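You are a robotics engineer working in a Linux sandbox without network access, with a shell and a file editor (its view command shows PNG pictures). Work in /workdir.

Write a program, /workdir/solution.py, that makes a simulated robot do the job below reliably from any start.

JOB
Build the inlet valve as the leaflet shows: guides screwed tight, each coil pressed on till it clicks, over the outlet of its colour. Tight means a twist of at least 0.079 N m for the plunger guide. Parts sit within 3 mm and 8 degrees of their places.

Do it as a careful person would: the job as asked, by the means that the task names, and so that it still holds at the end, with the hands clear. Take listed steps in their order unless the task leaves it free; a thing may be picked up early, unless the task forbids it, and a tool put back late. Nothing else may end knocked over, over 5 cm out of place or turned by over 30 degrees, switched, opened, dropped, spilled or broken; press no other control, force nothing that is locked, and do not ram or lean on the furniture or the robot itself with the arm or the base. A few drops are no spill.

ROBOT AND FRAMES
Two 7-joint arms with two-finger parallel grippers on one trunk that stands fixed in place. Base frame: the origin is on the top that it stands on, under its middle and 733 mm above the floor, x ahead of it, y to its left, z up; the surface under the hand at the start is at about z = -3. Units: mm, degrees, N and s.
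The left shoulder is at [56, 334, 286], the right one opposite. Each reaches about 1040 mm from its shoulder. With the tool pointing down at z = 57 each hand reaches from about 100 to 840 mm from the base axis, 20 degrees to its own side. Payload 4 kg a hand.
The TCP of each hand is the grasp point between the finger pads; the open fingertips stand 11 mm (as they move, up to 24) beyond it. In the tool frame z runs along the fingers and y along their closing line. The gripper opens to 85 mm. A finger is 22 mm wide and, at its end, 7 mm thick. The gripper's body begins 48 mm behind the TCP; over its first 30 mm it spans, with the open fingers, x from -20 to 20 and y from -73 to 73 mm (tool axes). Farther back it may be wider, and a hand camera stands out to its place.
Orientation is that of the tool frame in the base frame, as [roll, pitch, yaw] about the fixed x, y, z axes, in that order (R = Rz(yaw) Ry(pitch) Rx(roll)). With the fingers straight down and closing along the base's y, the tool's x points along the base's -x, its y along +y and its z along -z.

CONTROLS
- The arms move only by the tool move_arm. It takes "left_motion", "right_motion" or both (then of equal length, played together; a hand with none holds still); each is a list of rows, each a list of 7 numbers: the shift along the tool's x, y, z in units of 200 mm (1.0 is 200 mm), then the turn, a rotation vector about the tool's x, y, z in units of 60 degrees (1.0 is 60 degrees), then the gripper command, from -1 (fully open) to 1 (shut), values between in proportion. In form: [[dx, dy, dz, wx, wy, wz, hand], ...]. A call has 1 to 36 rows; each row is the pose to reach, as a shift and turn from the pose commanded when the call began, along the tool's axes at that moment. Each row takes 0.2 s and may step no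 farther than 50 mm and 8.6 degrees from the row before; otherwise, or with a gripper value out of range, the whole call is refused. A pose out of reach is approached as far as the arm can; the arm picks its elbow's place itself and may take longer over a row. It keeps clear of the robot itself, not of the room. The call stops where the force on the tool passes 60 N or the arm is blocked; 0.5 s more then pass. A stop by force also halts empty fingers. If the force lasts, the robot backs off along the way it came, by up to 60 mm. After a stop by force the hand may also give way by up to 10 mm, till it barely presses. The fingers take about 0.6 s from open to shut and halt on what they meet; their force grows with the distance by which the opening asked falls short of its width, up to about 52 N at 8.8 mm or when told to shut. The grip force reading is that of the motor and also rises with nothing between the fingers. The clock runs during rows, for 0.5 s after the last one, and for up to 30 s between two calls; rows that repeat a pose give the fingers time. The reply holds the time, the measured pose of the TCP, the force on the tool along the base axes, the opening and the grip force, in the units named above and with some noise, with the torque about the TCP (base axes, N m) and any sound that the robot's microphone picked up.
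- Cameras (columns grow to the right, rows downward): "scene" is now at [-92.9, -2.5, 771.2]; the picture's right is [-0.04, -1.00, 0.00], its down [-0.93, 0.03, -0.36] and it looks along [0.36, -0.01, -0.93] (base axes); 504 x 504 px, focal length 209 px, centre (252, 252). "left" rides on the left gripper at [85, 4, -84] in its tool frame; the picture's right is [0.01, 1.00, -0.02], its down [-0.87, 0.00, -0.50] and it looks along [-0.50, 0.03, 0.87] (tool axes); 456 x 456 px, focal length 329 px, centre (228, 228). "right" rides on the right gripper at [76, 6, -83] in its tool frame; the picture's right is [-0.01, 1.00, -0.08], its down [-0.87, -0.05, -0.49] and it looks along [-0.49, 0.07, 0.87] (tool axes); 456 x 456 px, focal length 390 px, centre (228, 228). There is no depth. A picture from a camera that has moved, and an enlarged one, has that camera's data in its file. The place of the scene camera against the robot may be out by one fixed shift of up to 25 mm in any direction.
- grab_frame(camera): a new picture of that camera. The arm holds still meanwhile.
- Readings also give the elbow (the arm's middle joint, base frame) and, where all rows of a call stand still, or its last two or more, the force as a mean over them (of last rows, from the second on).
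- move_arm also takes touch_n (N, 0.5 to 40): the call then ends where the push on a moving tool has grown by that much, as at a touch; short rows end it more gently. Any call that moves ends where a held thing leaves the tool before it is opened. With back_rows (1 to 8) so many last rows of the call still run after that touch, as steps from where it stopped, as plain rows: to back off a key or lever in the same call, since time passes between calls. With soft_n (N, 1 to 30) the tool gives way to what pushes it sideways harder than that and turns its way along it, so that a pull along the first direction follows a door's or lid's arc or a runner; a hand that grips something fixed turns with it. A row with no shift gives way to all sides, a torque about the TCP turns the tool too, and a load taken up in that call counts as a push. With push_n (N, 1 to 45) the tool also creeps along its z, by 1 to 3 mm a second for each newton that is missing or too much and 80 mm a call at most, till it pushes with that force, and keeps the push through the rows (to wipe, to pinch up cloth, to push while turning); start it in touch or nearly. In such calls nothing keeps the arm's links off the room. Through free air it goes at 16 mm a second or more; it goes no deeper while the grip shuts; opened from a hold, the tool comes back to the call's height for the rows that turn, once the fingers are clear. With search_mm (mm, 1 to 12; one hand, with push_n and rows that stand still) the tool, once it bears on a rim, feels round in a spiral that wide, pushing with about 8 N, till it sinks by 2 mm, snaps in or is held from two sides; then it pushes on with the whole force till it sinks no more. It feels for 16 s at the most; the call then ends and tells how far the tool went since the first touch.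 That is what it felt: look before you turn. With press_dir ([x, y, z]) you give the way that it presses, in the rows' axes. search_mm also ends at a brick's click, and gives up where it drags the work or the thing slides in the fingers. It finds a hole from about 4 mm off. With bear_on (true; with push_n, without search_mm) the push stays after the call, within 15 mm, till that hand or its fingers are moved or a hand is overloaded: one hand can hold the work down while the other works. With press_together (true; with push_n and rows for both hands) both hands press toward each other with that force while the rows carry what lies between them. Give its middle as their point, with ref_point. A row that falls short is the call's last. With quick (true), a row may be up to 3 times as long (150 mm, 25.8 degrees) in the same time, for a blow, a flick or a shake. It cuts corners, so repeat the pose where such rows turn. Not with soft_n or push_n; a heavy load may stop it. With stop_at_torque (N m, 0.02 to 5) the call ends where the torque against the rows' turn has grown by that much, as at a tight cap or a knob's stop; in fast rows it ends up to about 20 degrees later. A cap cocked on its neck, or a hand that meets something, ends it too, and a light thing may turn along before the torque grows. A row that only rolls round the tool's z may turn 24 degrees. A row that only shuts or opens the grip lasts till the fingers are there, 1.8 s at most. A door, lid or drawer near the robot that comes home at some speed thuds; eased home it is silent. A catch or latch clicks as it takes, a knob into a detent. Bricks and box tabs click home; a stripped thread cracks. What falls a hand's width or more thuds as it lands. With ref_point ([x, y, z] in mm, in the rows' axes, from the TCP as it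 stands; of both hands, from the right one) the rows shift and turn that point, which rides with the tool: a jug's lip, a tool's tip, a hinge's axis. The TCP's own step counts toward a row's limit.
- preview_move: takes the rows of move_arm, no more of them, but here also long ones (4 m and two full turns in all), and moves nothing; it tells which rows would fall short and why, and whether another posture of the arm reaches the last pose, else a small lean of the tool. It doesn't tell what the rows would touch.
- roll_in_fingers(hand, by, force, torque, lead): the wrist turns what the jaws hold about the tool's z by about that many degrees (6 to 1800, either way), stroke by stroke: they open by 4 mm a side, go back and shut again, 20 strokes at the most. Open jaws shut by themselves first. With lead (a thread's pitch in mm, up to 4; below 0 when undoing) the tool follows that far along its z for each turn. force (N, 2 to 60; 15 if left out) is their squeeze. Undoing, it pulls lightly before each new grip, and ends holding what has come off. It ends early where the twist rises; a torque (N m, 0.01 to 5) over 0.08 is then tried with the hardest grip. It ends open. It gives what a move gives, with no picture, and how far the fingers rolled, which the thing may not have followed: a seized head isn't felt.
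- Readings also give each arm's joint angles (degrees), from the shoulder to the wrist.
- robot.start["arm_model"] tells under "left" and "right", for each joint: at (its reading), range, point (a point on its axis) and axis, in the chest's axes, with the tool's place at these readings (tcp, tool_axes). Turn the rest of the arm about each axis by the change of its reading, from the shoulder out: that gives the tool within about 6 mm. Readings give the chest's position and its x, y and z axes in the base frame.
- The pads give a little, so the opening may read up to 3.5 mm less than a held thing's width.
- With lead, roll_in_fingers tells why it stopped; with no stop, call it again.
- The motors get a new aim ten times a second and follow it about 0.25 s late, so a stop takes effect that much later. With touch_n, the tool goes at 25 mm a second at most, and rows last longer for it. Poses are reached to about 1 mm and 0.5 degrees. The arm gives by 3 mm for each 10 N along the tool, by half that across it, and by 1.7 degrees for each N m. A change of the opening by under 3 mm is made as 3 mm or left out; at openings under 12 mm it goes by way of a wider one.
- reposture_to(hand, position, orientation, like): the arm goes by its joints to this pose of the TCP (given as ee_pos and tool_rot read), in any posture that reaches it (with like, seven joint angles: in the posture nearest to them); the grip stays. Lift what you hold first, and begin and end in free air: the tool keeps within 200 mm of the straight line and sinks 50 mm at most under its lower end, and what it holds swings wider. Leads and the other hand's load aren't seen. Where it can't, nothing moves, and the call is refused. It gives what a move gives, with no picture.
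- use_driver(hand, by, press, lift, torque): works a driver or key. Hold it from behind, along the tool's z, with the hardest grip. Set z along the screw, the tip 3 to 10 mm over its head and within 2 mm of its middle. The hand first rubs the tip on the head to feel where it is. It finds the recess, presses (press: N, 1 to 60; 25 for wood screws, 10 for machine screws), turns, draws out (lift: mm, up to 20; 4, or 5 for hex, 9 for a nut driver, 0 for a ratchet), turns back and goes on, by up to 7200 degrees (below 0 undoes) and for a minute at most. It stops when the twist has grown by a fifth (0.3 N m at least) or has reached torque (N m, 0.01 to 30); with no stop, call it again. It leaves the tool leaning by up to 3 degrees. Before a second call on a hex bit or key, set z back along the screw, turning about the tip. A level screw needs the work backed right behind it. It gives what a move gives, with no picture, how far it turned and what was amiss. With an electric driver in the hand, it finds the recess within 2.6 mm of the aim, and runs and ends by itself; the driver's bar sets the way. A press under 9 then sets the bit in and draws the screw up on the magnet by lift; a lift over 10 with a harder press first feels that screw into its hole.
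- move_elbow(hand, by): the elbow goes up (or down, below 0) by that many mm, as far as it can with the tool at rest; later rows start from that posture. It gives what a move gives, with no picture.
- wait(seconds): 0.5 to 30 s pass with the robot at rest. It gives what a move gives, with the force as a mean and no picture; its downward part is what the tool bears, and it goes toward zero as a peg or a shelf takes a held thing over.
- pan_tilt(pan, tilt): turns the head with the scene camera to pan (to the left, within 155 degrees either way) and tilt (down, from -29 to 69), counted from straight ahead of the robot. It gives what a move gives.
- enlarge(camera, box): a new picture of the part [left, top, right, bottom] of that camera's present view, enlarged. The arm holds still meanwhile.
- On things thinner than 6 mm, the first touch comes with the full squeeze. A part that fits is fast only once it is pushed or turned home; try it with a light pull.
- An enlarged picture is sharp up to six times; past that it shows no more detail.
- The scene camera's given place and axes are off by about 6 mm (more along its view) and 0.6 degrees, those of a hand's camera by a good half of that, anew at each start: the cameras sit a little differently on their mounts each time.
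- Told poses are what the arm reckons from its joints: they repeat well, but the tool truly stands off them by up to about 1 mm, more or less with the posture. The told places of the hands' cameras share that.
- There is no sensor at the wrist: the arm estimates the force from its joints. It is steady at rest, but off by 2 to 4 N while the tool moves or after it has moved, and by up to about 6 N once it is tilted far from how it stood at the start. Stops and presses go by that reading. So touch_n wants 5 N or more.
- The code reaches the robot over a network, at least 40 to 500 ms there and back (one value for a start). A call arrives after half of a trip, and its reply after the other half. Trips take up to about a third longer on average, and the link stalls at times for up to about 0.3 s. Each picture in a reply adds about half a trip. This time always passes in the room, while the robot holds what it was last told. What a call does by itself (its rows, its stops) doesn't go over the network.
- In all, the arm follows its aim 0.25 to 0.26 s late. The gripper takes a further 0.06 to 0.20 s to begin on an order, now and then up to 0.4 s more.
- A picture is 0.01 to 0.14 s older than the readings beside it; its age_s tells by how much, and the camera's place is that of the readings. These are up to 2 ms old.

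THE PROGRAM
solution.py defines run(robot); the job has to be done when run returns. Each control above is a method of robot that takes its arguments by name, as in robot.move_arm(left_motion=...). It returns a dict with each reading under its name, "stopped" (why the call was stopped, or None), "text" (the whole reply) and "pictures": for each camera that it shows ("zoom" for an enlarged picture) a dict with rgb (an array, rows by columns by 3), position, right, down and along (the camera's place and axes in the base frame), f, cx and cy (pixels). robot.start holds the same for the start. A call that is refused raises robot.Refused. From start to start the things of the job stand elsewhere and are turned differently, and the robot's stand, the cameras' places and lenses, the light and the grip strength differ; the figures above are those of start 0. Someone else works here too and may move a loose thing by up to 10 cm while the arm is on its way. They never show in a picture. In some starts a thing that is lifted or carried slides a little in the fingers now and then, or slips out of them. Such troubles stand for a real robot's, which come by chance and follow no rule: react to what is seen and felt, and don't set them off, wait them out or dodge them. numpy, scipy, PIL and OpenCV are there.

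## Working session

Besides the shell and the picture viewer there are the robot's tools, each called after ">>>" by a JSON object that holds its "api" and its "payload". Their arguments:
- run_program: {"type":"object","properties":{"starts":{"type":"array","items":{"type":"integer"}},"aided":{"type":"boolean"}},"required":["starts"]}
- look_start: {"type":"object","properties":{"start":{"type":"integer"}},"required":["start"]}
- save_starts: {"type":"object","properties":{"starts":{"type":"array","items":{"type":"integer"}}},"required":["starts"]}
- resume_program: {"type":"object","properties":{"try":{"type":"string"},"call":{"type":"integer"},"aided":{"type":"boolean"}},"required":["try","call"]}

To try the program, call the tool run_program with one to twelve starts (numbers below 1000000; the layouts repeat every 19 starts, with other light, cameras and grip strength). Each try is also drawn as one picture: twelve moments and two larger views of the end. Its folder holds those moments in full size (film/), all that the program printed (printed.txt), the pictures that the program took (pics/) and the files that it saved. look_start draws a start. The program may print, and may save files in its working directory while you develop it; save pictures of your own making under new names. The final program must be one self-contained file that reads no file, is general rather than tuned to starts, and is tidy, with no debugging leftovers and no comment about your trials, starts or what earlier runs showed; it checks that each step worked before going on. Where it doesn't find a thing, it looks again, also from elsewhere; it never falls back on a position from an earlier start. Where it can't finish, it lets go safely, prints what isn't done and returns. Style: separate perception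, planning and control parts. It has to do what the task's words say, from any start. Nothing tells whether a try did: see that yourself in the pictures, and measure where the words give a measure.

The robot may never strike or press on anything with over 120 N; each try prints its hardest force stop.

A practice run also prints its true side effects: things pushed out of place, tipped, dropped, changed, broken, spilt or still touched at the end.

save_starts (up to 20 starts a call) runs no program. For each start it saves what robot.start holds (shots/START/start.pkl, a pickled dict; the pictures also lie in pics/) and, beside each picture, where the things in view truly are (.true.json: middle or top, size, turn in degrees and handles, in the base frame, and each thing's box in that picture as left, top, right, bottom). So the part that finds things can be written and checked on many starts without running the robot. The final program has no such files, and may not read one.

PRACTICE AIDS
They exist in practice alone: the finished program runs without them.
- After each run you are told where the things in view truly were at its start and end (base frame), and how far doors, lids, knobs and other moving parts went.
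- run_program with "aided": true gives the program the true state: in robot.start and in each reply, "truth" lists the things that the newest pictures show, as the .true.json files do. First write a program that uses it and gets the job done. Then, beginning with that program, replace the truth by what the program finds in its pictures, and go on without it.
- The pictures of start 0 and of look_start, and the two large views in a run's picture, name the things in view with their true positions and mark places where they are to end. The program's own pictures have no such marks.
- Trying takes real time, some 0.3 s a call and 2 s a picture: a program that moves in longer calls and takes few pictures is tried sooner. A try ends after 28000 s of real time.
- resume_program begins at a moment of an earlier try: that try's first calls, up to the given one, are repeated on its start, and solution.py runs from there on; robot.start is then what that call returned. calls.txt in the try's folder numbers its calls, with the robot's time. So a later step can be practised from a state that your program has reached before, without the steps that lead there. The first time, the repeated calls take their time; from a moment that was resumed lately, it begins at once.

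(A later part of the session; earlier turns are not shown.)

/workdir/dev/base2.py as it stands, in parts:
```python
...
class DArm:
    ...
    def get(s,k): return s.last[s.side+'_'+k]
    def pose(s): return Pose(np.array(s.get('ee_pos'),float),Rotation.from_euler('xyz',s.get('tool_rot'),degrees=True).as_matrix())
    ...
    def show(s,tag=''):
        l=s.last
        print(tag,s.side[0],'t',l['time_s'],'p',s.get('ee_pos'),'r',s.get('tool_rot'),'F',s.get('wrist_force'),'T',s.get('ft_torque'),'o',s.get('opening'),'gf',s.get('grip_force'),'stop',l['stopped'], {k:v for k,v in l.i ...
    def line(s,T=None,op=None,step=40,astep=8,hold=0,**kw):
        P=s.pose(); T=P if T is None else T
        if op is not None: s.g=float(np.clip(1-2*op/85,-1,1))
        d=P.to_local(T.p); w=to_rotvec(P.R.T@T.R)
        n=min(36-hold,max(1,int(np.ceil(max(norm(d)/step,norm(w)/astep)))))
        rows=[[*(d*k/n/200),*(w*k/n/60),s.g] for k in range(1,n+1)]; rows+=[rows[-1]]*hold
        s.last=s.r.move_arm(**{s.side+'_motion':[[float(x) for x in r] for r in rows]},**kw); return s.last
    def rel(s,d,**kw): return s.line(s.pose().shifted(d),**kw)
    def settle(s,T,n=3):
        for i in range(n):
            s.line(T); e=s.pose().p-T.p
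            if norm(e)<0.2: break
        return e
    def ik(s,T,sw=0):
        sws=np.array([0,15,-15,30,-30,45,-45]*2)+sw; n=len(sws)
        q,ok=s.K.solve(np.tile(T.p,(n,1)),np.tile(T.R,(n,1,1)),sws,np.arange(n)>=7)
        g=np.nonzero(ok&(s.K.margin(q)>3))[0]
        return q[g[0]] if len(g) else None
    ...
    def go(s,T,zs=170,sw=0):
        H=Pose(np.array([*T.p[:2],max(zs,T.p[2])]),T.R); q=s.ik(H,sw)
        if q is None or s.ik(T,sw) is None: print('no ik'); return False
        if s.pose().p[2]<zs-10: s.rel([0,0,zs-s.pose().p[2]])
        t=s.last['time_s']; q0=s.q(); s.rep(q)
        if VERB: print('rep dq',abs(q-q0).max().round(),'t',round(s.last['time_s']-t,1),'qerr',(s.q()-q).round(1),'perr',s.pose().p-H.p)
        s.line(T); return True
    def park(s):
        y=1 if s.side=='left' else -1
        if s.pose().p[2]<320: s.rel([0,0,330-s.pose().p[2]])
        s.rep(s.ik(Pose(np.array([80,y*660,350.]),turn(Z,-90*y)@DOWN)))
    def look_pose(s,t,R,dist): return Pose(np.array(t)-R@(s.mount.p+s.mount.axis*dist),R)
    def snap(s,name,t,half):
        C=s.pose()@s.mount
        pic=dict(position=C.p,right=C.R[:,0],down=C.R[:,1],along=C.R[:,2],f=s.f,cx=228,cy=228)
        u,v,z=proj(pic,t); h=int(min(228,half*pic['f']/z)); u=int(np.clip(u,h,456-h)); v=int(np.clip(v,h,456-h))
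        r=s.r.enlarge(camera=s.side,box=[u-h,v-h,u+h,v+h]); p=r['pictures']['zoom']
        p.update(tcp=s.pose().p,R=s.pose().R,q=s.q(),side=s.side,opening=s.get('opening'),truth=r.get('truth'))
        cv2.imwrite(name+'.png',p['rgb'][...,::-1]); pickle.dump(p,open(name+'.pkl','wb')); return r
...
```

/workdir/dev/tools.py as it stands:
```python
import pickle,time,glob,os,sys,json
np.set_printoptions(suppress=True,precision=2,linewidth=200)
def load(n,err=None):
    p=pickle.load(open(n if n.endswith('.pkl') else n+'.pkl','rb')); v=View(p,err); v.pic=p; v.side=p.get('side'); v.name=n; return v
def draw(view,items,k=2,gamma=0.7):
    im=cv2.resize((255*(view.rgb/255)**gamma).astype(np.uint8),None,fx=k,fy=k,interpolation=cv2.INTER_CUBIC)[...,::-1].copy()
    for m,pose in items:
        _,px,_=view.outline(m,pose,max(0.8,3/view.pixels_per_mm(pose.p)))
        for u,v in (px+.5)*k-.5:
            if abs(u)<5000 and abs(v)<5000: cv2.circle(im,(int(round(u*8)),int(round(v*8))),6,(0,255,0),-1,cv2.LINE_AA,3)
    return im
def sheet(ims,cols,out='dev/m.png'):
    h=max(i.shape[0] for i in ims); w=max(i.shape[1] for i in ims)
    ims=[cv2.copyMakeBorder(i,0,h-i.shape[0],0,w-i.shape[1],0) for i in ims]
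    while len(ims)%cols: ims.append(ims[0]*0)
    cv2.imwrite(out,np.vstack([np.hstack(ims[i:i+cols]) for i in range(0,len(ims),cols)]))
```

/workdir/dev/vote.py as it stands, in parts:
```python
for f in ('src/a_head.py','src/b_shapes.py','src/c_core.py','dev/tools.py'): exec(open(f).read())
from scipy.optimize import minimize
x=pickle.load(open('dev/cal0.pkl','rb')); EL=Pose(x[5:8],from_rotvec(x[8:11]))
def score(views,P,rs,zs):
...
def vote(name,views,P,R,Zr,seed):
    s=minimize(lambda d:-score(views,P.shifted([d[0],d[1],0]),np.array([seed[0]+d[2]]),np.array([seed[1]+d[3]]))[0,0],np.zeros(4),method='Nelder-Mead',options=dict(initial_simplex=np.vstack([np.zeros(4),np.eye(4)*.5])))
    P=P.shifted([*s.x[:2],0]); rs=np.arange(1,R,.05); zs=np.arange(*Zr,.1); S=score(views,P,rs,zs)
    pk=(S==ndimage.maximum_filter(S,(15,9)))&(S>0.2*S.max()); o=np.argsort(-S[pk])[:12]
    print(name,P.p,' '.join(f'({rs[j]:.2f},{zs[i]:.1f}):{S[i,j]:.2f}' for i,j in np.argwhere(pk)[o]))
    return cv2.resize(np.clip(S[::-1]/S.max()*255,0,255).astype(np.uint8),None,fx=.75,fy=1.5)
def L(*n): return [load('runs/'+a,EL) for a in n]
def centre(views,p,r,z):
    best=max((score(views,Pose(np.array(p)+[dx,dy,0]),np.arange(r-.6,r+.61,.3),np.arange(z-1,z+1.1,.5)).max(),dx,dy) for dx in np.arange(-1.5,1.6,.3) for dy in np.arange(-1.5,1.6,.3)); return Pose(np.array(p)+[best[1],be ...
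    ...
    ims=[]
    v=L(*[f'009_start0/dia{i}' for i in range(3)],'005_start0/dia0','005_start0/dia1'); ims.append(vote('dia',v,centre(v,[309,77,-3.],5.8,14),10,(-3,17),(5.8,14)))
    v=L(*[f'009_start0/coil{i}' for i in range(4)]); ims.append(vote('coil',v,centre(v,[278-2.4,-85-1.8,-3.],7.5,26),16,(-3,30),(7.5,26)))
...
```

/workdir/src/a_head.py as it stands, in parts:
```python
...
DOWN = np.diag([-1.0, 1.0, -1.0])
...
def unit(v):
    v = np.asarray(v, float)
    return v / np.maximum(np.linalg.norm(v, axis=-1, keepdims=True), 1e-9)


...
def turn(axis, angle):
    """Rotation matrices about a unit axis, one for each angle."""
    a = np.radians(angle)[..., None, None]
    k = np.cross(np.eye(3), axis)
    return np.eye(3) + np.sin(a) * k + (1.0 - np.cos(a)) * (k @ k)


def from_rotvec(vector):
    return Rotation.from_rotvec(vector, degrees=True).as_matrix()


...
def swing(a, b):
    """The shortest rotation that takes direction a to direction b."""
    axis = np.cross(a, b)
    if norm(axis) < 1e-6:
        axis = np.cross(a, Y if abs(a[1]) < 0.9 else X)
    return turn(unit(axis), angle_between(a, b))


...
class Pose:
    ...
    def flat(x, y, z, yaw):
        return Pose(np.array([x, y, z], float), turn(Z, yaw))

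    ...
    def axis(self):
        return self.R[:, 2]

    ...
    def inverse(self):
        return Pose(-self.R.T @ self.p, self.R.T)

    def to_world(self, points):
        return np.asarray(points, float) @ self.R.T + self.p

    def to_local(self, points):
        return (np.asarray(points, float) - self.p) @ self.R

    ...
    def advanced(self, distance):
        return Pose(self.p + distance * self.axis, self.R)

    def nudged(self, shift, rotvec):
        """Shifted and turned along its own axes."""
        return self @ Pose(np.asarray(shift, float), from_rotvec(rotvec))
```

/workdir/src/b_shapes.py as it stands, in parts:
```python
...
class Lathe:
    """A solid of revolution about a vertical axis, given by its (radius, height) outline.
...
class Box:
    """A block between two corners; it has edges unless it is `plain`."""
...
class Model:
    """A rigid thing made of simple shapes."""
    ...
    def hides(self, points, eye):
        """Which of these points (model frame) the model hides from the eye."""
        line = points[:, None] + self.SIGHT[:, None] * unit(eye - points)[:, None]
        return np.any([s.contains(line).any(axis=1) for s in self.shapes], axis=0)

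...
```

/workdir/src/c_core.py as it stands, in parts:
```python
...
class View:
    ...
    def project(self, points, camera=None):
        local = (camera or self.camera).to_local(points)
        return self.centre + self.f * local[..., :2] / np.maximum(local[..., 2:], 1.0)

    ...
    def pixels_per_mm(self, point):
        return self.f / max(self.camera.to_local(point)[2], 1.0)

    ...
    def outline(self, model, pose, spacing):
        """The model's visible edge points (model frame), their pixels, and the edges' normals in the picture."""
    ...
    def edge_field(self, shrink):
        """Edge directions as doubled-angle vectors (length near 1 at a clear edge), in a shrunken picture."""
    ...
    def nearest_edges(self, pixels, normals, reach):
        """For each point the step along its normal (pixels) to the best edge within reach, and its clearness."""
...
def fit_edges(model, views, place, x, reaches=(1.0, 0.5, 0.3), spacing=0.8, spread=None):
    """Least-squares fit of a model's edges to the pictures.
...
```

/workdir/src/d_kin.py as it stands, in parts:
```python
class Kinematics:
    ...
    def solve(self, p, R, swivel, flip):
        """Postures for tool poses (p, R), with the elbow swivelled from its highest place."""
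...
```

```bash
cd /workdir; cat > dev/vote2.py <<'E'
__name__='x'
exec(open('dev/vote.py').read())
def lines(name,views,P,axis,span,ur,zr,n=10):
    us=np.arange(*ur,.1); zs=np.arange(*zr,.2); s=np.linspace(*span,24); e=np.eye(3)[axis]; o=np.eye(3)[1-axis]; tot=0
    score(views,P,np.array([1.]),np.array([1.]))
    for v in views:
        pts=us[None,:,None,None]*o+zs[:,None,None,None]*Z+s[:,None]*e
        px=v.project(P.to_world(pts)); t=unit(v.project(P.to_world(pts+.1*e))-px)
        f=cv2.remap(v.J,px.reshape(len(zs),-1,2).astype('f'),None,cv2.INTER_LINEAR).reshape(px.shape)
        tot=tot+(f[...,0]*(t[...,1]**2-t[...,0]**2)-f[...,1]*2*t[...,0]*t[...,1]).mean(-1)
    S=tot/len(views); pk=(S==ndimage.maximum_filter(S,(15,15)))&(S>0.3*S.max()); o=np.argsort(-S[pk])[:n]
    print(name,' '.join(f'({us[j]:.1f},{zs[i]:.1f}):{S[i,j]:.2f}' for i,j in np.argwhere(pk)[o]))
v=L(*[f'009_start0/bodyL{i}' for i in range(10)],*[f'005_start0/body{i}' for i in (0,2,3)])
V=Pose.flat(382.6,-11.25,-3.3,-1.45)
lines('x of y-lines -',v,V,1,(15,40),(-75,0),(-2,46))
lines('x of y-lines +',v,V,1,(15,40),(0,95),(-2,46))
lines('y of x-lines mid',v,V,0,(-12,12),(62,115),(-2,46))
lines('y of x-lines mid-',v,V,0,(-12,12),(-115,-62),(-2,46))
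lines('y of x-lines arm',v,V,0,(22,42),(-20,20),(10,46))
lines('y of x-lines board',v,V,0,(25,75),(90,120),(-2,20))
lines('outlet',v,V,0,(-28,-19),(-12,12),(15,42))
lines('outlet2',v,V,0,(-40,-32),(-12,12),(15,42))
lines('outlet x',v,V,1,(-3,3),(-55,-15),(15,46))
v=L(*[f'009_start0/rack{i}' for i in range(4)],'005_start0/plu1','005_start0/plu0')
K=Pose.flat(389.74,223.77,-3.3,-1.6)
lines('rack x',v,K,1,(5,40),(-20,20),(-2,16))
lines('rack y',v,K,0,(-8,8),(45,75),(-2,16))
lines('rack y-',v,K,0,(-8,8),(-75,-45),(-2,16))
v=L(*[f'009_start0/coil{i}' for i in range(4)])
C=Pose.flat(275.35,-86.22,-3.3,-53+90)
lines('coil x',v,C,1,(-6,6),(14,26),(0,30))
lines('coil y',v,C,0,(16,20),(-11,11),(0,30))
for nm,p in (('a',[389.74,223.77+45,-3]),('b',[389.74,223.77-45,-3])):
    vv=L(*[f'009_start0/rack{i}' for i in range(4)]); vote('plunger',vv,centre(vv,p,2.1,29.7),6,(5,34),(2.1,29.7))
v=L(*[f'009_start0/bodyL{i}' for i in range(10)],*[f'005_start0/body{i}' for i in (0,)])
for y in (-1,1):
    vote('seat',v,Pose(V.to_world([0,y*52.45,.3])),14,(40,54),(1.85,46))
E
python3 dev/vote2.py
```

```text
x of y-lines - (-17.1,38.0):0.62 (-60.7,13.8):0.40 (-20.2,20.6):0.32 (-19.7,25.0):0.29
x of y-lines + (16.5,38.8):0.63 (80.8,13.2):0.57 (17.4,17.6):0.49 (17.4,1.2):0.40 (24.3,15.2):0.38 (17.4,30.8):0.37 (17.4,27.4):0.36 (17.3,8.0):0.35 (24.0,25.2):0.33 (23.7,32.4):0.33
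y of x-lines mid (72.1,38.2):0.36 (70.1,43.4):0.28 (106.5,12.6):0.17 (64.9,45.6):0.16 (63.3,43.2):0.16 (71.5,33.4):0.14 (91.1,17.6):0.14 (64.8,38.4):0.14 (65.0,41.4):0.13 (113.4,5.6):0.13
y of x-lines mid- (-72.2,38.6):0.33 (-69.9,44.6):0.22 (-77.2,25.8):0.16 (-72.7,18.0):0.16 (-63.7,42.8):0.16 (-71.8,34.0):0.15 (-65.2,39.2):0.14 (-68.4,34.6):0.14 (-107.1,12.2):0.14 (-67.5,36.6):0.14
y of x-lines arm (12.9,34.2):0.67 (-13.2,34.2):0.66 (-13.9,19.8):0.35 (13.8,19.6):0.33 (-14.2,15.0):0.28 (-14.3,10.6):0.27 (13.8,10.0):0.25 (-11.7,12.8):0.20
y of x-lines board (106.2,13.0):0.19 (114.0,5.0):0.10 (117.7,1.2):0.10 (117.3,6.2):0.06 (97.5,18.4):0.06 (95.2,19.8):0.06
outlet (7.6,30.4):0.45 (-7.8,30.6):0.42 (-8.0,28.4):0.40 (7.5,16.2):0.23 (-6.0,21.6):0.16 (3.3,37.4):0.15
outlet2 (6.1,28.8):0.41 (-6.0,27.8):0.39 (-6.5,16.2):0.23 (6.1,21.4):0.22 (6.2,15.2):0.22 (9.7,21.0):0.13
outlet x (-27.4,33.4):0.68 (-17.7,35.0):0.61 (-17.2,38.0):0.59 (-44.7,31.8):0.46 (-38.6,32.8):0.45 (-15.8,44.8):0.38 (-20.1,25.4):0.37 (-15.1,35.6):0.29 (-35.8,44.4):0.26 (-25.1,43.6):0.26
rack x (13.2,11.0):0.75 (13.8,1.2):0.72 (-13.1,11.2):0.70 (14.0,-2.0):0.66 (13.6,4.6):0.65 (-13.8,4.4):0.58 (16.8,-0.2):0.58 (16.5,8.0):0.57 (-14.2,0.8):0.55 (15.4,15.8):0.50
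rack y (70.9,3.2):0.49 (58.7,10.8):0.37 (67.2,13.4):0.34 (62.8,-2.0):0.23 (57.3,15.4):0.23 (61.7,1.4):0.23 (60.3,5.8):0.22
rack y- (-58.5,11.4):0.53 (-70.8,3.4):0.52 (-71.5,1.2):0.49 (-59.5,8.0):0.34 (-60.1,6.0):0.31 (-67.7,13.2):0.30 (-60.7,3.2):0.29 (-69.3,1.0):0.21 (-55.4,-2.0):0.21 (-53.8,5.2):0.18
coil x (21.2,21.6):0.57 (15.6,2.6):0.52 (14.8,23.0):0.40 (21.6,17.0):0.39 (14.8,21.2):0.39 (22.0,12.0):0.39 (14.7,25.4):0.38 (14.0,11.8):0.36 (24.3,15.4):0.31 (21.8,6.6):0.29
coil y (4.6,29.6):0.74 (-4.5,29.6):0.73 (4.8,24.6):0.70 (-4.6,25.0):0.56 (-4.6,21.6):0.53 (-8.1,10.0):0.48 (9.0,12.6):0.47 (-7.9,21.8):0.46 (7.4,22.4):0.46 (-8.0,14.4):0.44
plunger [390.96 269.33  -3.  ] (2.10,29.7):0.52 (3.10,28.2):0.51 (3.85,10.9):0.42 (3.25,24.4):0.12
plunger [388.62 178.45  -3.  ] (2.15,30.0):0.65 (3.05,28.7):0.61 (3.95,11.4):0.47 (3.40,21.9):0.17 (3.50,20.3):0.17 (3.15,16.9):0.14
seat [381.23 -63.72  -3.  ] (1.85,46.2):0.80 (8.70,50.0):0.58 (11.10,50.9):0.53 (9.60,51.4):0.48 (8.55,46.4):0.42 (13.95,40.0):0.30 (11.00,42.8):0.30 (13.75,42.0):0.30 (7.25,45.9):0.29 (7.95,44.5):0.27 (7.20,51.5):0.25 (3.05,50.6):0.17
seat [383.84  41.15  -3.  ] (1.85,45.8):0.75 (8.70,49.7):0.59 (11.10,50.6):0.50 (9.60,51.2):0.47 (8.40,46.4):0.38 (13.95,42.0):0.31 (11.15,42.7):0.29 (6.90,46.9):0.28 (13.95,40.0):0.28 (11.70,40.2):0.24 (7.25,51.1):0.23 (8.90,40.8):0.20
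```

```bash
cd /workdir; python3 - <<'E'
import pickle,json,numpy as np,cv2
ims=[]
for s,c in [(2,(345,200,10)),(10,(392,180,10)),(18,(325,215,10)),(8,(391,309,10)),(12,(294,237,10))]:
    st=pickle.load(open(f'shots/{s}/start.pkl','rb')); col=[]
    for cam,h in (('left',70),('scene',35)):
        p=st['pictures'][cam]; d=np.array(c)-p['position']; z=d@p['along']; u,v=int(p['cx']+p['f']*d@p['right']/z),int(p['cy']+p['f']*d@p['down']/z)
        im=cv2.getRectSubPix(np.ascontiguousarray(p['rgb']),(2*h,h),(u,v)); col.append(cv2.resize(im,(400,200),interpolation=cv2.INTER_CUBIC))
    ims.append(np.vstack(col))
cv2.imwrite('dev/m.png',np.hstack(ims)[...,::-1])
E
```

```text
(no output)
```

View /workdir/dev/m.png

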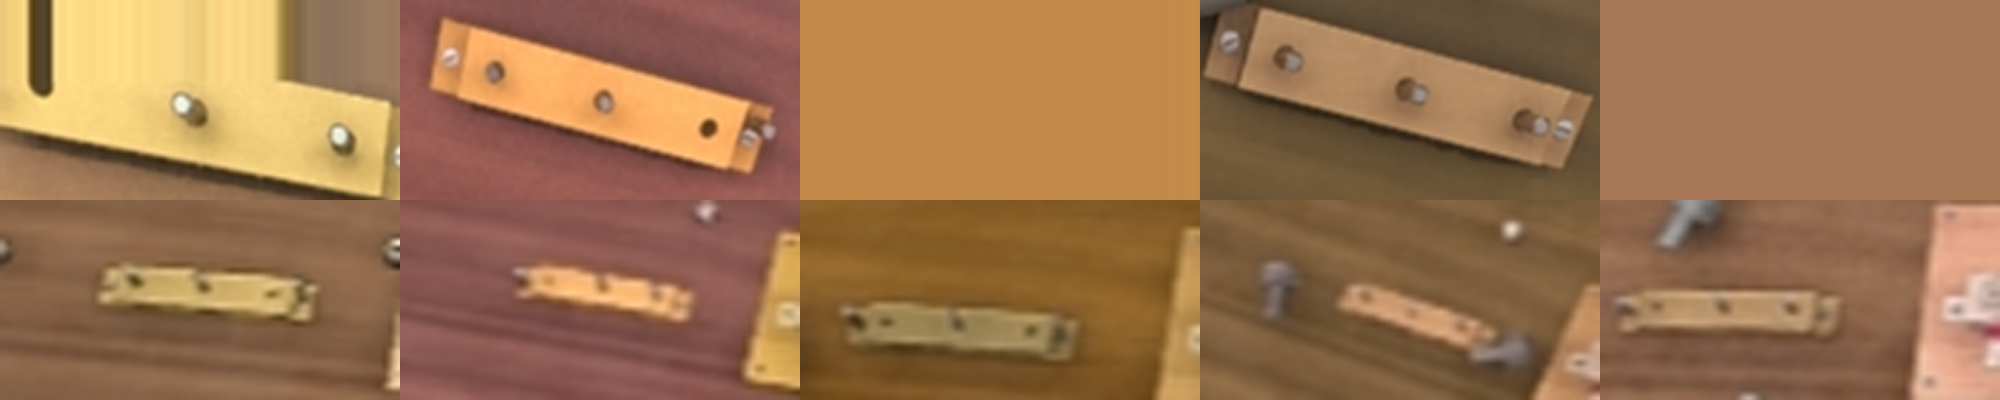

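```bash
cd /workdir; cat > dev/models0.py <<'E'
SEAT=[(0,39.5),(13.95,39.5),(13.95,42.3),(11.25,42.3),(11.15,51.0),(9.6,51.3),(8.6,50.2),(8.6,46.3),(1.85,46.3),(0,46.3)]
INLET=[(0,14),(13.2,14),(13.2,57.5),(11.7,57.7),(10.6,56.0),(10.6,44),(0,44)]
VALVE=Model(*[Lathe(SEAT,(0,y),rims=(4,5,6,8)) for y in (-52.45,0,52.45)],Lathe(INLET,(58.1,0),rims=(2,3,4)),
   Box((-60.7,-106.4,0),(80.8,106.4,13.3)),Box((-17.2,-72.3,14),(17.2,72.3,39.3)),Box((17,-13.3,14),(50,13.3,35)))
DIA=Model(Lathe([(0,0),(8.25,0),(8.25,3.2),(5.9,3.2),(5.9,13.5),(5.4,14),(4.35,14),(3.4,13),(3.4,6),(0,6)],rims=(1,2,3,4,6,7)))
PLU=Model(Lathe([(0,0),(2.1,0),(3.1,1.3),(3.1,24.7),(2.1,26),(0,26)]))
COIL=Model(Lathe([(7.55,0),(14.6,0),(15.7,1.3),(15.7,24.8),(14.5,26),(7.9,26),(7.55,25.5)],rims=(2,3,4,6)),Box((15,-8.3,9),(21.6,8.3,22)),Box((15.6,4.2,22),(21.2,5,30)),Box((15.6,-4.2,22),(21.2,-5,30)))
GUIDE=Model(Lathe([(12,0),(13.6,0),(13.6,17.5),(6.9,17.5),(6.9,44.3),(5.5,46),(0,46),(0,43),(4,43),(4,18),(6.5,12),(12,12)],rims=(0,1,2,3,4,5)))
SIEVE=Model(Lathe([(0,0),(9.3,0),(9.3,11),(12,11),(12,20),(8.2,20),(8.2,11),(0,11)],rims=(1,3,4,5)))
RACK=Model(Box((-13.3,-58.6,0),(13.3,58.6,11.3)),Box((-13.3,-70.9,0),(13.3,70.9,3.6)))
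E
cat > dev/shape.py <<'E'
for f in ('src/a_head.py','src/b_shapes.py','src/c_core.py','dev/tools.py','dev/models0.py'): exec(open(f).read())
def rimfit(model,views,pose,name):
    seen=set()
    for s in model.shapes:
        if not isinstance(s,Lathe): continue
        out=[]
        for r,z in s.rims:
            A=[];b=[];w=[]
            for v in views:
                a=np.linspace(0,2*np.pi,80,endpoint=False); o=np.c_[np.cos(a),np.sin(a),0*a]; p=s.at+r*o+z*Z
                k=~model.hides(p,pose.to_local(v.camera.p)); o=o[k]; p=p[k]
                if len(p)<3: continue
                px=v.project(pose.to_world(p)); n=unit(v.project(pose.to_world(p+.1*np.cross(Z,o)))-px)[:,::-1]*[1,-1]; sc=v.pixels_per_mm(pose.p)
                off,c=v.nearest_edges(px,n,max(1.5,.45*sc))
                A.append(np.c_[[((v.project(pose.to_world(p+.1*d))-px)*n).sum(1)*10/sc for d in (o,Z,X,Y)]].T); b.append(off/sc); w.append(c)
            if not A: continue
            A=np.vstack(A);b=np.concatenate(b);w0=np.concatenate(w);d=np.zeros(4)
            for i in range(8):
                w=w0/(1+((b-A@d)/.12)**2)**2; d=np.linalg.solve(A.T@(w[:,None]*A)+1e-2*np.eye(4),A.T@(w*b))
            out.append(f'({r+d[0]:.2f},{z+d[1]:.2f} xy {d[2]:.2f} {d[3]:.2f} w{w.mean():.2f})')
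        print(name,s.at[:2],' '.join(out))
def calib(views,V0,e0):
    pl=lambda x,v:(Pose.flat(*x[:4]),v.told.nudged(x[4:7],x[7:10]))
    x,sh=fit_edges(Model(*VALVE.shapes[:4],*[Box(b.low,b.high,True) for b in VALVE.shapes[4:]]),views,pl,np.r_[V0,e0],reaches=(2,1,1,.5,.3,.3)); print(x,sh)
    return Pose.flat(*x[:4]),Pose(x[4:7],from_rotvec(x[7:10]))
x=pickle.load(open('dev/cal0.pkl','rb'))
vl=[load(f'runs/009_start0/bodyL{i}') for i in range(10)]
V,EL=calib(vl,[382.6,-11.25,-3.3,-1.45],x[5:11])
vr=[load(f'runs/010_start0/bodyR{i}') for i in range(8)]
def coarse(v,model,pose,rng=12):
    _,px,n=v.outline(model,pose,1.5); F=v.edge_field(2); dd=np.c_[n[:,0]**2-n[:,1]**2,2*n[:,0]*n[:,1]]; k=int(rng*v.pixels_per_mm(pose.p)/2); best=(-1,)
    for a in range(-k,k+1):
        for b in range(-k,k+1):
            q=np.clip(np.rint(px/2+[a,b]).astype(int),0,227); best=max(best,((F[q[:,1],q[:,0]]*dd).sum(1).mean(),a*2,b*2))
    return best
from scipy.optimize import least_squares
sh=[coarse(v,VALVE,V) for v in vr]; print(sh)
e=least_squares(lambda e:np.concatenate([v.project(V.to_world([0,0,50]),v.told.nudged(e[:3],e[3:]))-v.project(V.to_world([0,0,50]),v.told)-s[1:] for v,s in zip(vr,sh)]+[e*[.3,.3,.3,3,3,3]]),np.zeros(6)).x
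VR,ER=calib(vr,[*V.p,V.yaw],e)
pickle.dump((V.p,V.yaw,EL.p,EL.R,ER.p,ER.R),open('dev/cal1.pkl','wb'))
def L(*n,E=EL): return [load('runs/'+a,E) for a in n]
vv=vl+L(*[f'005_start0/body{i}' for i in (1,2,3,4)])
rimfit(VALVE,vv,V,'valve'); rimfit(VALVE,vr,VR,'valveR')
ims=[draw(vl[8],[(VALVE,V)],1),draw(vv[-2],[(VALVE,V)],1)]
def part(name,m,views,P,show,re=(1.5,1,.6,.4,.3)):
    x,sh=fit_edges(m,views,lambda x,v:(P.nudged(x[:3],x[3:]),v.camera),np.zeros(6),reaches=re,spacing=.5,spread=[50,50,50,.01 if P.axis[2]>.9 else 5,.01 if P.axis[2]>.9 else 5,10]); P=P.nudged(x[:3],x[3:]); print(name,P.p,P.axis,P.yaw,sh)
    rimfit(m,views,P,name); ims.extend(draw(views[i],[(m,P)],1) for i in show)
part('dia',DIA,L(*[f'009_start0/dia{i}' for i in range(3)],'005_start0/dia0','005_start0/dia1'),Pose.flat(309.4,77.2,-3.3,0),[2])
part('coil',COIL,L(*[f'009_start0/coil{i}' for i in range(4)]),Pose.flat(275.35,-86.22,-3.3,37),[3])
part('plu',PLU,L(*[f'009_start0/rack{i}' for i in range(4)],'005_start0/plu1'),Pose.flat(389.74,223.77,.7,0),[])
G=turn(Z,116+90)@turn(Y,-103); part('guide',GUIDE,L(*[f'009_start0/gui{i}' for i in range(4)]),Pose(np.array([472,163,9.])-23*G[:,2],G),[0,1,2],re=(3,2,1.5,1,.6,.4,.3))
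part('sieve',SIEVE,L('010_start0/siev2','010_start0/siev3',E=ER)+L('005_start0/siev0',E=ER),Pose.flat(184,-342,-3.3,0),[1])
sheet(ims,4)
E
python3 dev/shape.py
```

```text
[382.58 -11.27  -3.3   -1.59  -2.57  -2.57   4.11   0.13   0.57  -0.15] 0.6495226621627808
[(np.float64(0.31051924458362623), -12, -16), (np.float64(0.3674761724318235), -12, -16), (np.float64(0.3506852860209807), -6, -16), (np.float64(0.44274556671337756), -8, -14), (np.float64(0.42282569988327284), -8, -18), (np.float64(0.313257550994246), -8, -20), (np.float64(0.32919172168470995), -4, -8), (np.float64(0.2876691879287069), -6, -14)]
[382.63 -11.55  -3.99  -0.64   4.37   7.38  -7.71   0.68  -0.43  -0.49] 0.3139656186103821
valve [  0.   -52.45] (11.12,51.03 xy -0.01 0.05 w0.22) (9.61,51.36 xy -0.01 -0.00 w0.32) (8.57,50.19 xy 0.01 -0.01 w0.32) (1.80,46.33 xy -0.03 0.01 w0.37)
valve [0. 0.] (11.14,50.90 xy -0.09 0.00 w0.26) (9.61,51.31 xy 0.00 0.03 w0.40) (8.58,50.12 xy 0.03 0.03 w0.41) (1.80,46.22 xy -0.02 0.02 w0.44)
valve [ 0.   52.45] (11.22,50.89 xy -0.03 0.07 w0.25) (9.59,51.32 xy -0.00 0.02 w0.35) (8.58,50.15 xy 0.01 0.01 w0.35) (1.79,46.24 xy -0.02 0.04 w0.40)
valve [58.1  0. ] (13.17,57.31 xy -0.05 0.02 w0.09) (11.66,57.68 xy 0.09 -0.00 w0.11) (10.55,56.00 xy -0.06 0.04 w0.11)
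valveR [  0.   -52.45] (11.13,50.90 xy -0.07 -0.03 w0.10) (9.57,51.32 xy 0.00 0.07 w0.12) (8.58,50.11 xy -0.10 0.10 w0.12) (1.73,46.37 xy -0.09 0.01 w0.08)
valveR [0. 0.] (11.11,50.98 xy -0.00 -0.00 w0.09) (9.59,51.22 xy 0.07 -0.13 w0.15) (8.53,50.29 xy -0.01 -0.04 w0.09) (1.84,46.24 xy 0.01 -0.02 w0.06)
valveR [ 0.   52.45] (11.07,51.24 xy -0.02 0.07 w0.11) (9.55,51.29 xy -0.00 0.00 w0.14) (8.54,50.11 xy 0.03 -0.07 w0.17) (1.76,46.52 xy 0.08 -0.06 w0.11)
valveR [58.1  0. ] (13.22,57.59 xy 0.04 0.01 w0.08) (11.67,57.80 xy -0.04 -0.01 w0.07) (10.58,55.95 xy 0.02 -0.04 w0.08)
dia [309.36  77.05  -3.3 ] [ 0. -0.  1.] 0.06550703486100382 0.7736887335777283
dia [0. 0.] (8.31,0.19 xy -0.06 0.10 w0.55) (8.20,3.24 xy -0.03 0.02 w0.64) (5.86,3.66 xy -0.02 0.04 w0.50) (5.84,13.52 xy 0.01 -0.01 w0.64) (4.35,13.92 xy 0.01 0.00 w0.54) (3.38,12.93 xy 0.07 -0.08 w0.60)
coil [275.55 -86.42  -3.28] [ 0. -0.  1.] 37.19323646567562 0.6107922792434692
coil [0. 0.] (15.68,1.41 xy 0.00 -0.01 w0.52) (15.71,24.73 xy 0.00 -0.01 w0.49) (14.44,25.98 xy -0.05 -0.02 w0.53) (7.65,25.55 xy -0.07 -0.02 w0.59)
plu [389.78 223.81   0.75] [ 0. -0.  1.] 0.004208276552934931 0.7142210006713867
plu [0. 0.] (2.00,-0.11 xy 0.03 -0.11 w0.05) (3.11,1.34 xy -0.01 0.12 w0.18) (3.10,24.70 xy 0.04 -0.02 w0.45) (2.15,25.98 xy -0.03 0.01 w0.55)
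guide [451.15 153.17  15.11] [ 0.87  0.43 -0.24] 26.02041812296795 0.19480155408382416
guide [0. 0.] (11.99,-0.02 xy -0.00 0.01 w0.10) (13.64,0.03 xy -0.01 -0.01 w0.10) (13.65,17.44 xy -0.11 0.05 w0.13) (6.90,17.52 xy 0.02 -0.02 w0.26) (6.94,44.27 xy -0.09 0.04 w0.13) (5.40,46.06 xy -0.13 0.08 w0.11)
sieve [ 184.85 -341.73   -1.8 ] [ 0. -0.  1.] -0.01930123249895743 0.3660196363925934
sieve [0. 0.] (9.23,0.05 xy 0.01 0.04 w0.22) (12.01,11.03 xy 0.02 -0.08 w0.24) (12.12,20.03 xy 0.00 -0.00 w0.26) (8.32,19.99 xy 0.14 -0.22 w0.34)
```

View /workdir/dev/m.png

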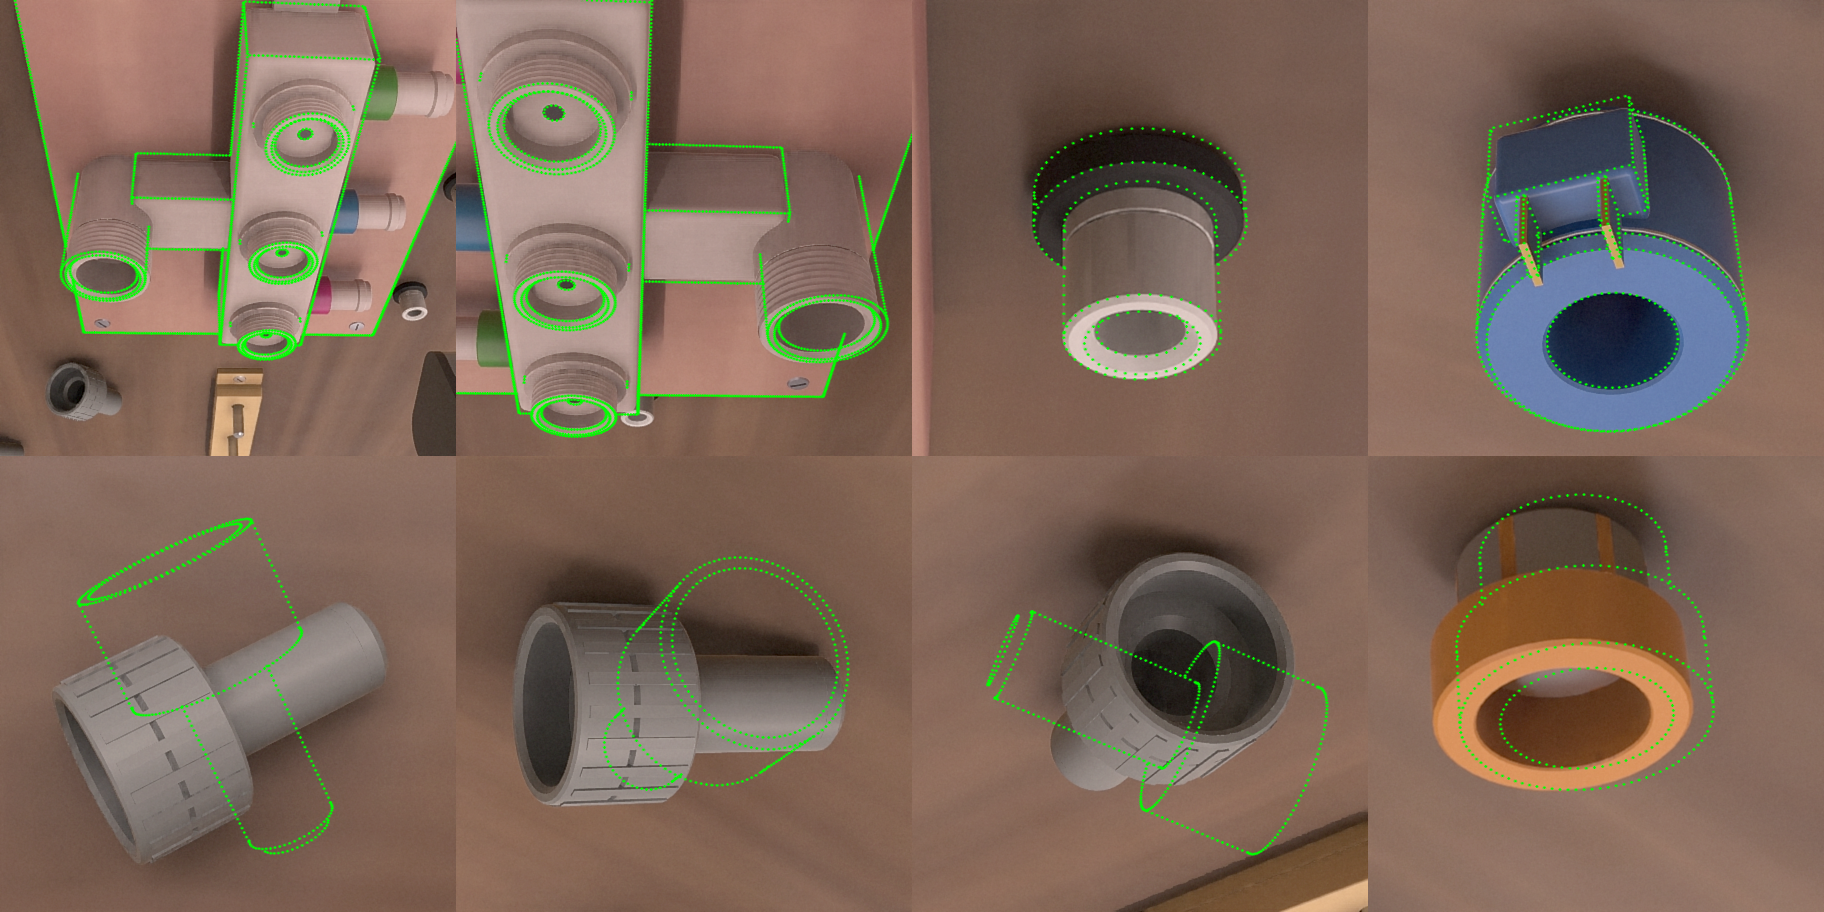

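```bash
cd /workdir; python3 - <<'E'
s=open('dev/shape.py').read()
a=s.index("sh=[coarse(v,VALVE,V)"); b=s.index("pickle.dump((V.p")
s=s[:a]+'''ONE=Model(Lathe(SEAT,rims=(4,5,6,8)))
obs=[]
for v in vr:
    _,a,b=coarse(v,VALVE,V); c0=v.centre.copy(); v.centre=c0+[a,b]
    for y in (-52.45,0,52.45):
        P=V@Pose(np.array([0,y,0.])); sc,a2,b2=coarse(v,ONE,P,3); obs.append((v,y,v.project(P.to_world([0,0,49]))+[a2,b2]))
    v.centre=c0
e=least_squares(lambda e:np.concatenate([v.project(Pose.flat(*e[6:]).to_world([0,y,49]),v.told.nudged(e[:3],e[3:6]))-u for v,y,u in obs]+[e[:6]*[.1,.1,.1,1,1,1]]),np.r_[np.zeros(6),V.p,V.yaw],loss='soft_l1').x; print(e)
VR,ER=calib(vr,e[6:],e[:6])
'''+s[b:]
s=s.replace("turn(Z,116+90)@turn(Y,-103)","turn(Z,116)@turn(Y,103)").replace("rimfit(VALVE,vv,V,'valve'); ","").replace("ims=[draw(vl[8],[(VALVE,V)],1),draw(vv[-2],[(VALVE,V)],1)]","ims=[]")
s='\n'.join(l for l in s.split('\n') if not l.startswith(("part('dia","part('coil","part('plu")))
open('dev/shape.py','w').write(s)
E
python3 dev/shape.py
```

```text
[382.58 -11.27  -3.3   -1.59  -2.57  -2.57   4.11   0.13   0.57  -0.15] 0.6495226621627808
[  4.13   4.62  -7.59   0.01  -0.13  -0.24 382.33 -11.98  -3.97  -1.57]
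[382.22 -11.59  -3.69  -2.1    5.4    6.28 -11.75   0.51  -0.4    0.1 ] 0.5557307004928589
valveR [  0.   -52.45] (11.10,51.10 xy 0.00 -0.05 w0.26) (9.56,51.44 xy -0.01 -0.01 w0.28) (8.56,50.09 xy 0.01 -0.02 w0.31) (1.72,46.30 xy -0.05 -0.00 w0.34)
valveR [0. 0.] (11.12,51.07 xy -0.01 -0.01 w0.28) (9.57,51.32 xy 0.03 0.02 w0.30) (8.57,50.09 xy -0.03 0.00 w0.32) (1.68,46.36 xy 0.02 -0.01 w0.44)
valveR [ 0.   52.45] (11.13,50.94 xy -0.02 0.01 w0.31) (9.58,51.47 xy 0.02 0.05 w0.29) (8.63,50.07 xy 0.00 -0.01 w0.34) (1.71,46.42 xy -0.00 0.02 w0.41)
valveR [58.1  0. ] (13.22,57.40 xy -0.04 -0.05 w0.06) (11.75,57.71 xy 0.00 0.01 w0.09) (10.63,55.87 xy -0.00 -0.05 w0.10)
guide [481.86 144.09  13.44] [-0.44  0.87 -0.21] -64.0414060453255 0.4846961498260498
guide [0. 0.] (11.86,0.03 xy 0.07 0.13 w0.49) (13.57,-0.03 xy -0.05 -0.02 w0.20) (13.60,17.40 xy -0.01 0.06 w0.39) (7.34,17.69 xy 0.19 0.08 w0.83) (7.01,44.25 xy 0.34 -0.02 w0.43) (5.57,45.86 xy 0.58 -0.07 w0.60)
sieve [ 183.57 -342.01   -2.98] [0. 0. 1.] -0.006796067801694307 0.40237748622894287
sieve [0. 0.] (9.32,-0.01 xy -0.15 -0.05 w0.35) (12.28,11.20 xy -0.11 0.22 w0.36) (12.13,20.03 xy -0.09 0.09 w0.32) (8.17,19.88 xy 0.01 -0.00 w0.29)
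```

View /workdir/dev/m.png

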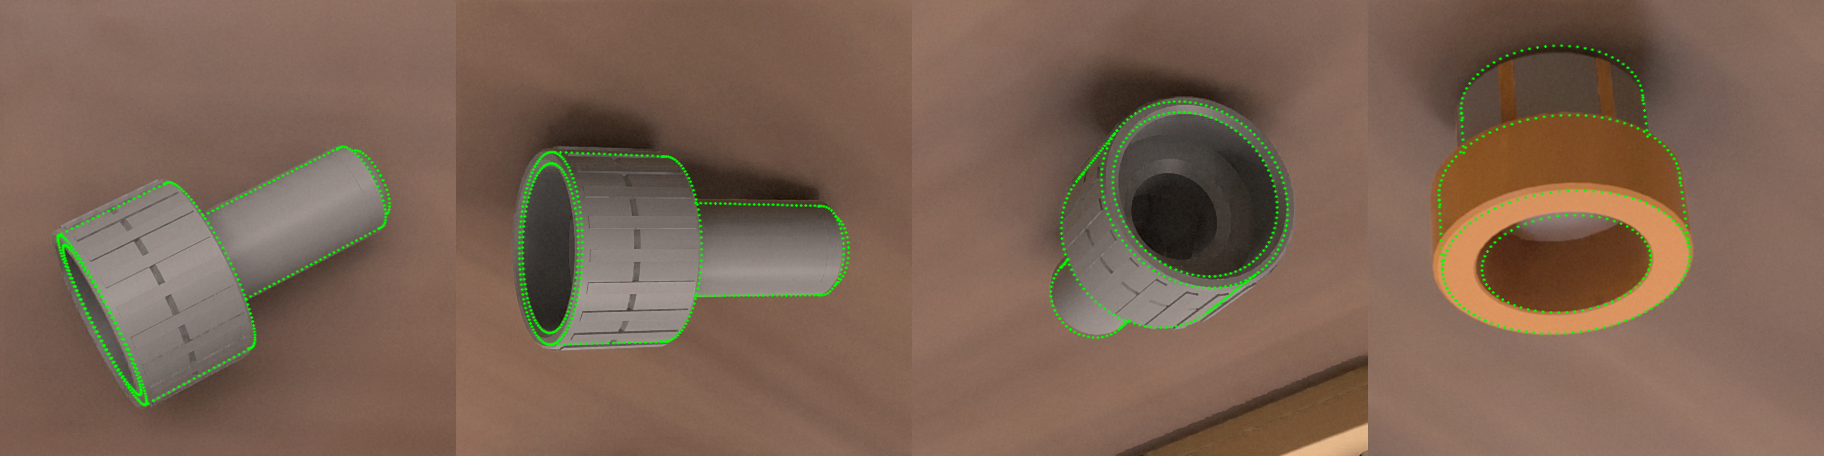

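```bash
cd /workdir; cat > dev/p5.py <<'E'
def tip(o): return np.sqrt(57.5**2-(o/2-5.5)**2)-33
def run(robot):
    L=DArm(robot,'left'); R=DArm(robot,'right'); T0=-3.3
    V=Pose.flat(382.58,-11.27,T0,-1.59)
    def side(n,t,h=45): R.last=L.last; R.snap(n,t,h)
    R.go(R.look_pose(V.to_world([0,20,60]),turn(Z,120)@turn(Y,-45)@DOWN,330))
    Rd=turn(Z,90)@DOWN
    def at(xy,ztip,o,Rr=Rd): return Pose(np.array([xy[0],xy[1],ztip+tip(o)]),Rr)
    S=V.to_world([0,52.45,0])
    # diaphragm
    D=(309.36,77.05)
    L.line(op=28); L.go(at(D,40,12)); print(L.settle(at(D,20,12))); print(L.settle(at(D,T0+7,12))); L.show('down')
    L.line(op=8,hold=4); L.show('grip'); L.snap('a0',L.pose().advanced(24).p,22)
    L.rel([0,0,90]); L.show('up'); L.snap('a1',L.pose().advanced(24).p,22)
    L.go(at(S,T0+70,12),zs=130); print(L.settle(at(S,T0+66,12))); L.snap('a2',S+[0,0,58],28); side('a3',S+[0,0,60])
    L.line(at(S,T0+50,12),step=1,touch_n=6); L.show('touch'); print('tip z',L.pose().p[2]-tip(12)-T0)
    L.line(hold=8,push_n=15); L.show('push'); print('tip z',L.pose().p[2]-tip(12)-T0); side('a4',S+[0,0,60])
    L.line(op=28,hold=3); L.show('open'); L.rel([0,0,30]); L.snap('a5',S+[0,0,55],22)
    # plunger
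    P=(389.78,223.81)
    L.go(at(P,50,6)); print(L.settle(at(P,35,6))); print(L.settle(at(P,T0+20,6)))
    L.line(op=2,hold=4); L.show('grip'); L.rel([0,0,20],step=5); L.rel([0,0,70]); L.show('up'); L.snap('b1',L.pose().advanced(26).p,22)
    L.go(at(S,T0+85,6),zs=130); print(L.settle(at(S,T0+81,6))); L.snap('b2',S+[0,0,70],28); side('b3',S+[0,0,60])
    L.line(at(S,T0+60,6),step=1,touch_n=6); L.show('touch'); print('tip z',L.pose().p[2]-tip(6)-T0)
    L.line(hold=8,push_n=12); L.show('push'); print('tip z',L.pose().p[2]-tip(6)-T0)
    L.line(op=28,hold=3); L.show('open'); L.rel([0,0,30]); L.snap('b5',S+[0,0,65],22); side('b6',S+[0,0,60])
    print([t for t in L.last.get('truth',[]) if t['centre'][2]>30 and 'leaf' not in t['name']])
    R.park()
    # guide: left takes the nut, right takes the tube
    a=np.array([-0.44,0.87,-0.21]); a=unit(a); G0=np.array([481.86,144.09,13.9]); N=G0+7*a
    Rg=turn(Z,116.8)@DOWN
    L.line(op=45); L.go(at(N,50,28,Rg)); L.settle(at(N,T0+6,28,Rg)); L.line(op=20,hold=4); L.show('grip')
    A=L.pose(); Gt=A.inverse()@Pose(G0,swing(Z,a)); print(Gt.p,Gt.axis)
    L.rel([0,0,100]); L.snap('c1',L.pose().to_world(Gt.p+20*Gt.axis),35)
    for yaw in (-90,):
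        ax=turn(Z,yaw)@turn(Y,52)@Z
        Rl=turn(Z,yaw)@turn(Y,-50)@DOWN
        Gp=np.array([420,-10,170.]); H=Pose(Gp-Rl@Gt.p,Rl); print(Rl@Gt.axis,ax,L.ik(H))
    L.go(H,zs=200); G=L.pose()@Gt; L.show('present')
    Rr=swing(-Z,-G.axis)@turn(Z,-90)@DOWN
    B=Pose(G.p+G.axis*(26+tip(14)),Rr); print(R.ik(B))
    R.line(op=35); R.go(B.advanced(-70),zs=230); R.settle(B.advanced(-35)); R.snap('c2',G.p+G.axis*28,35)
    R.settle(B); R.show('at'); R.snap('c3',G.p+G.axis*28,35); L.last=R.last; L.snap('c4',G.p+G.axis*28,40)
    R.line(op=6,hold=4); R.show('grip'); L.last=R.last; L.show()
    L.line(op=45,hold=3); L.line(L.pose().advanced(-60)); L.park(); R.last=L.last
    R.snap('c5',R.pose().advanced(30).p,30)
    Rd=turn(Z,-90)@DOWN
    R.go(at(S,T0+115,14,Rd),zs=170); R.snap('c6',S+[0,0,85],40)
    print(R.settle(at(S,T0+110,14,Rd)))
    R.line(at(S,T0+60,14,Rd),step=1.5,touch_n=6); R.show('touch'); print('tip z',R.pose().p[2]-tip(14)-T0)
    R.snap('c7',S+[0,0,65],40)
E
cat src/a_head.py src/d_kin.py dev/base2.py dev/p5.py > solution.py
```

```text
(no output)
```

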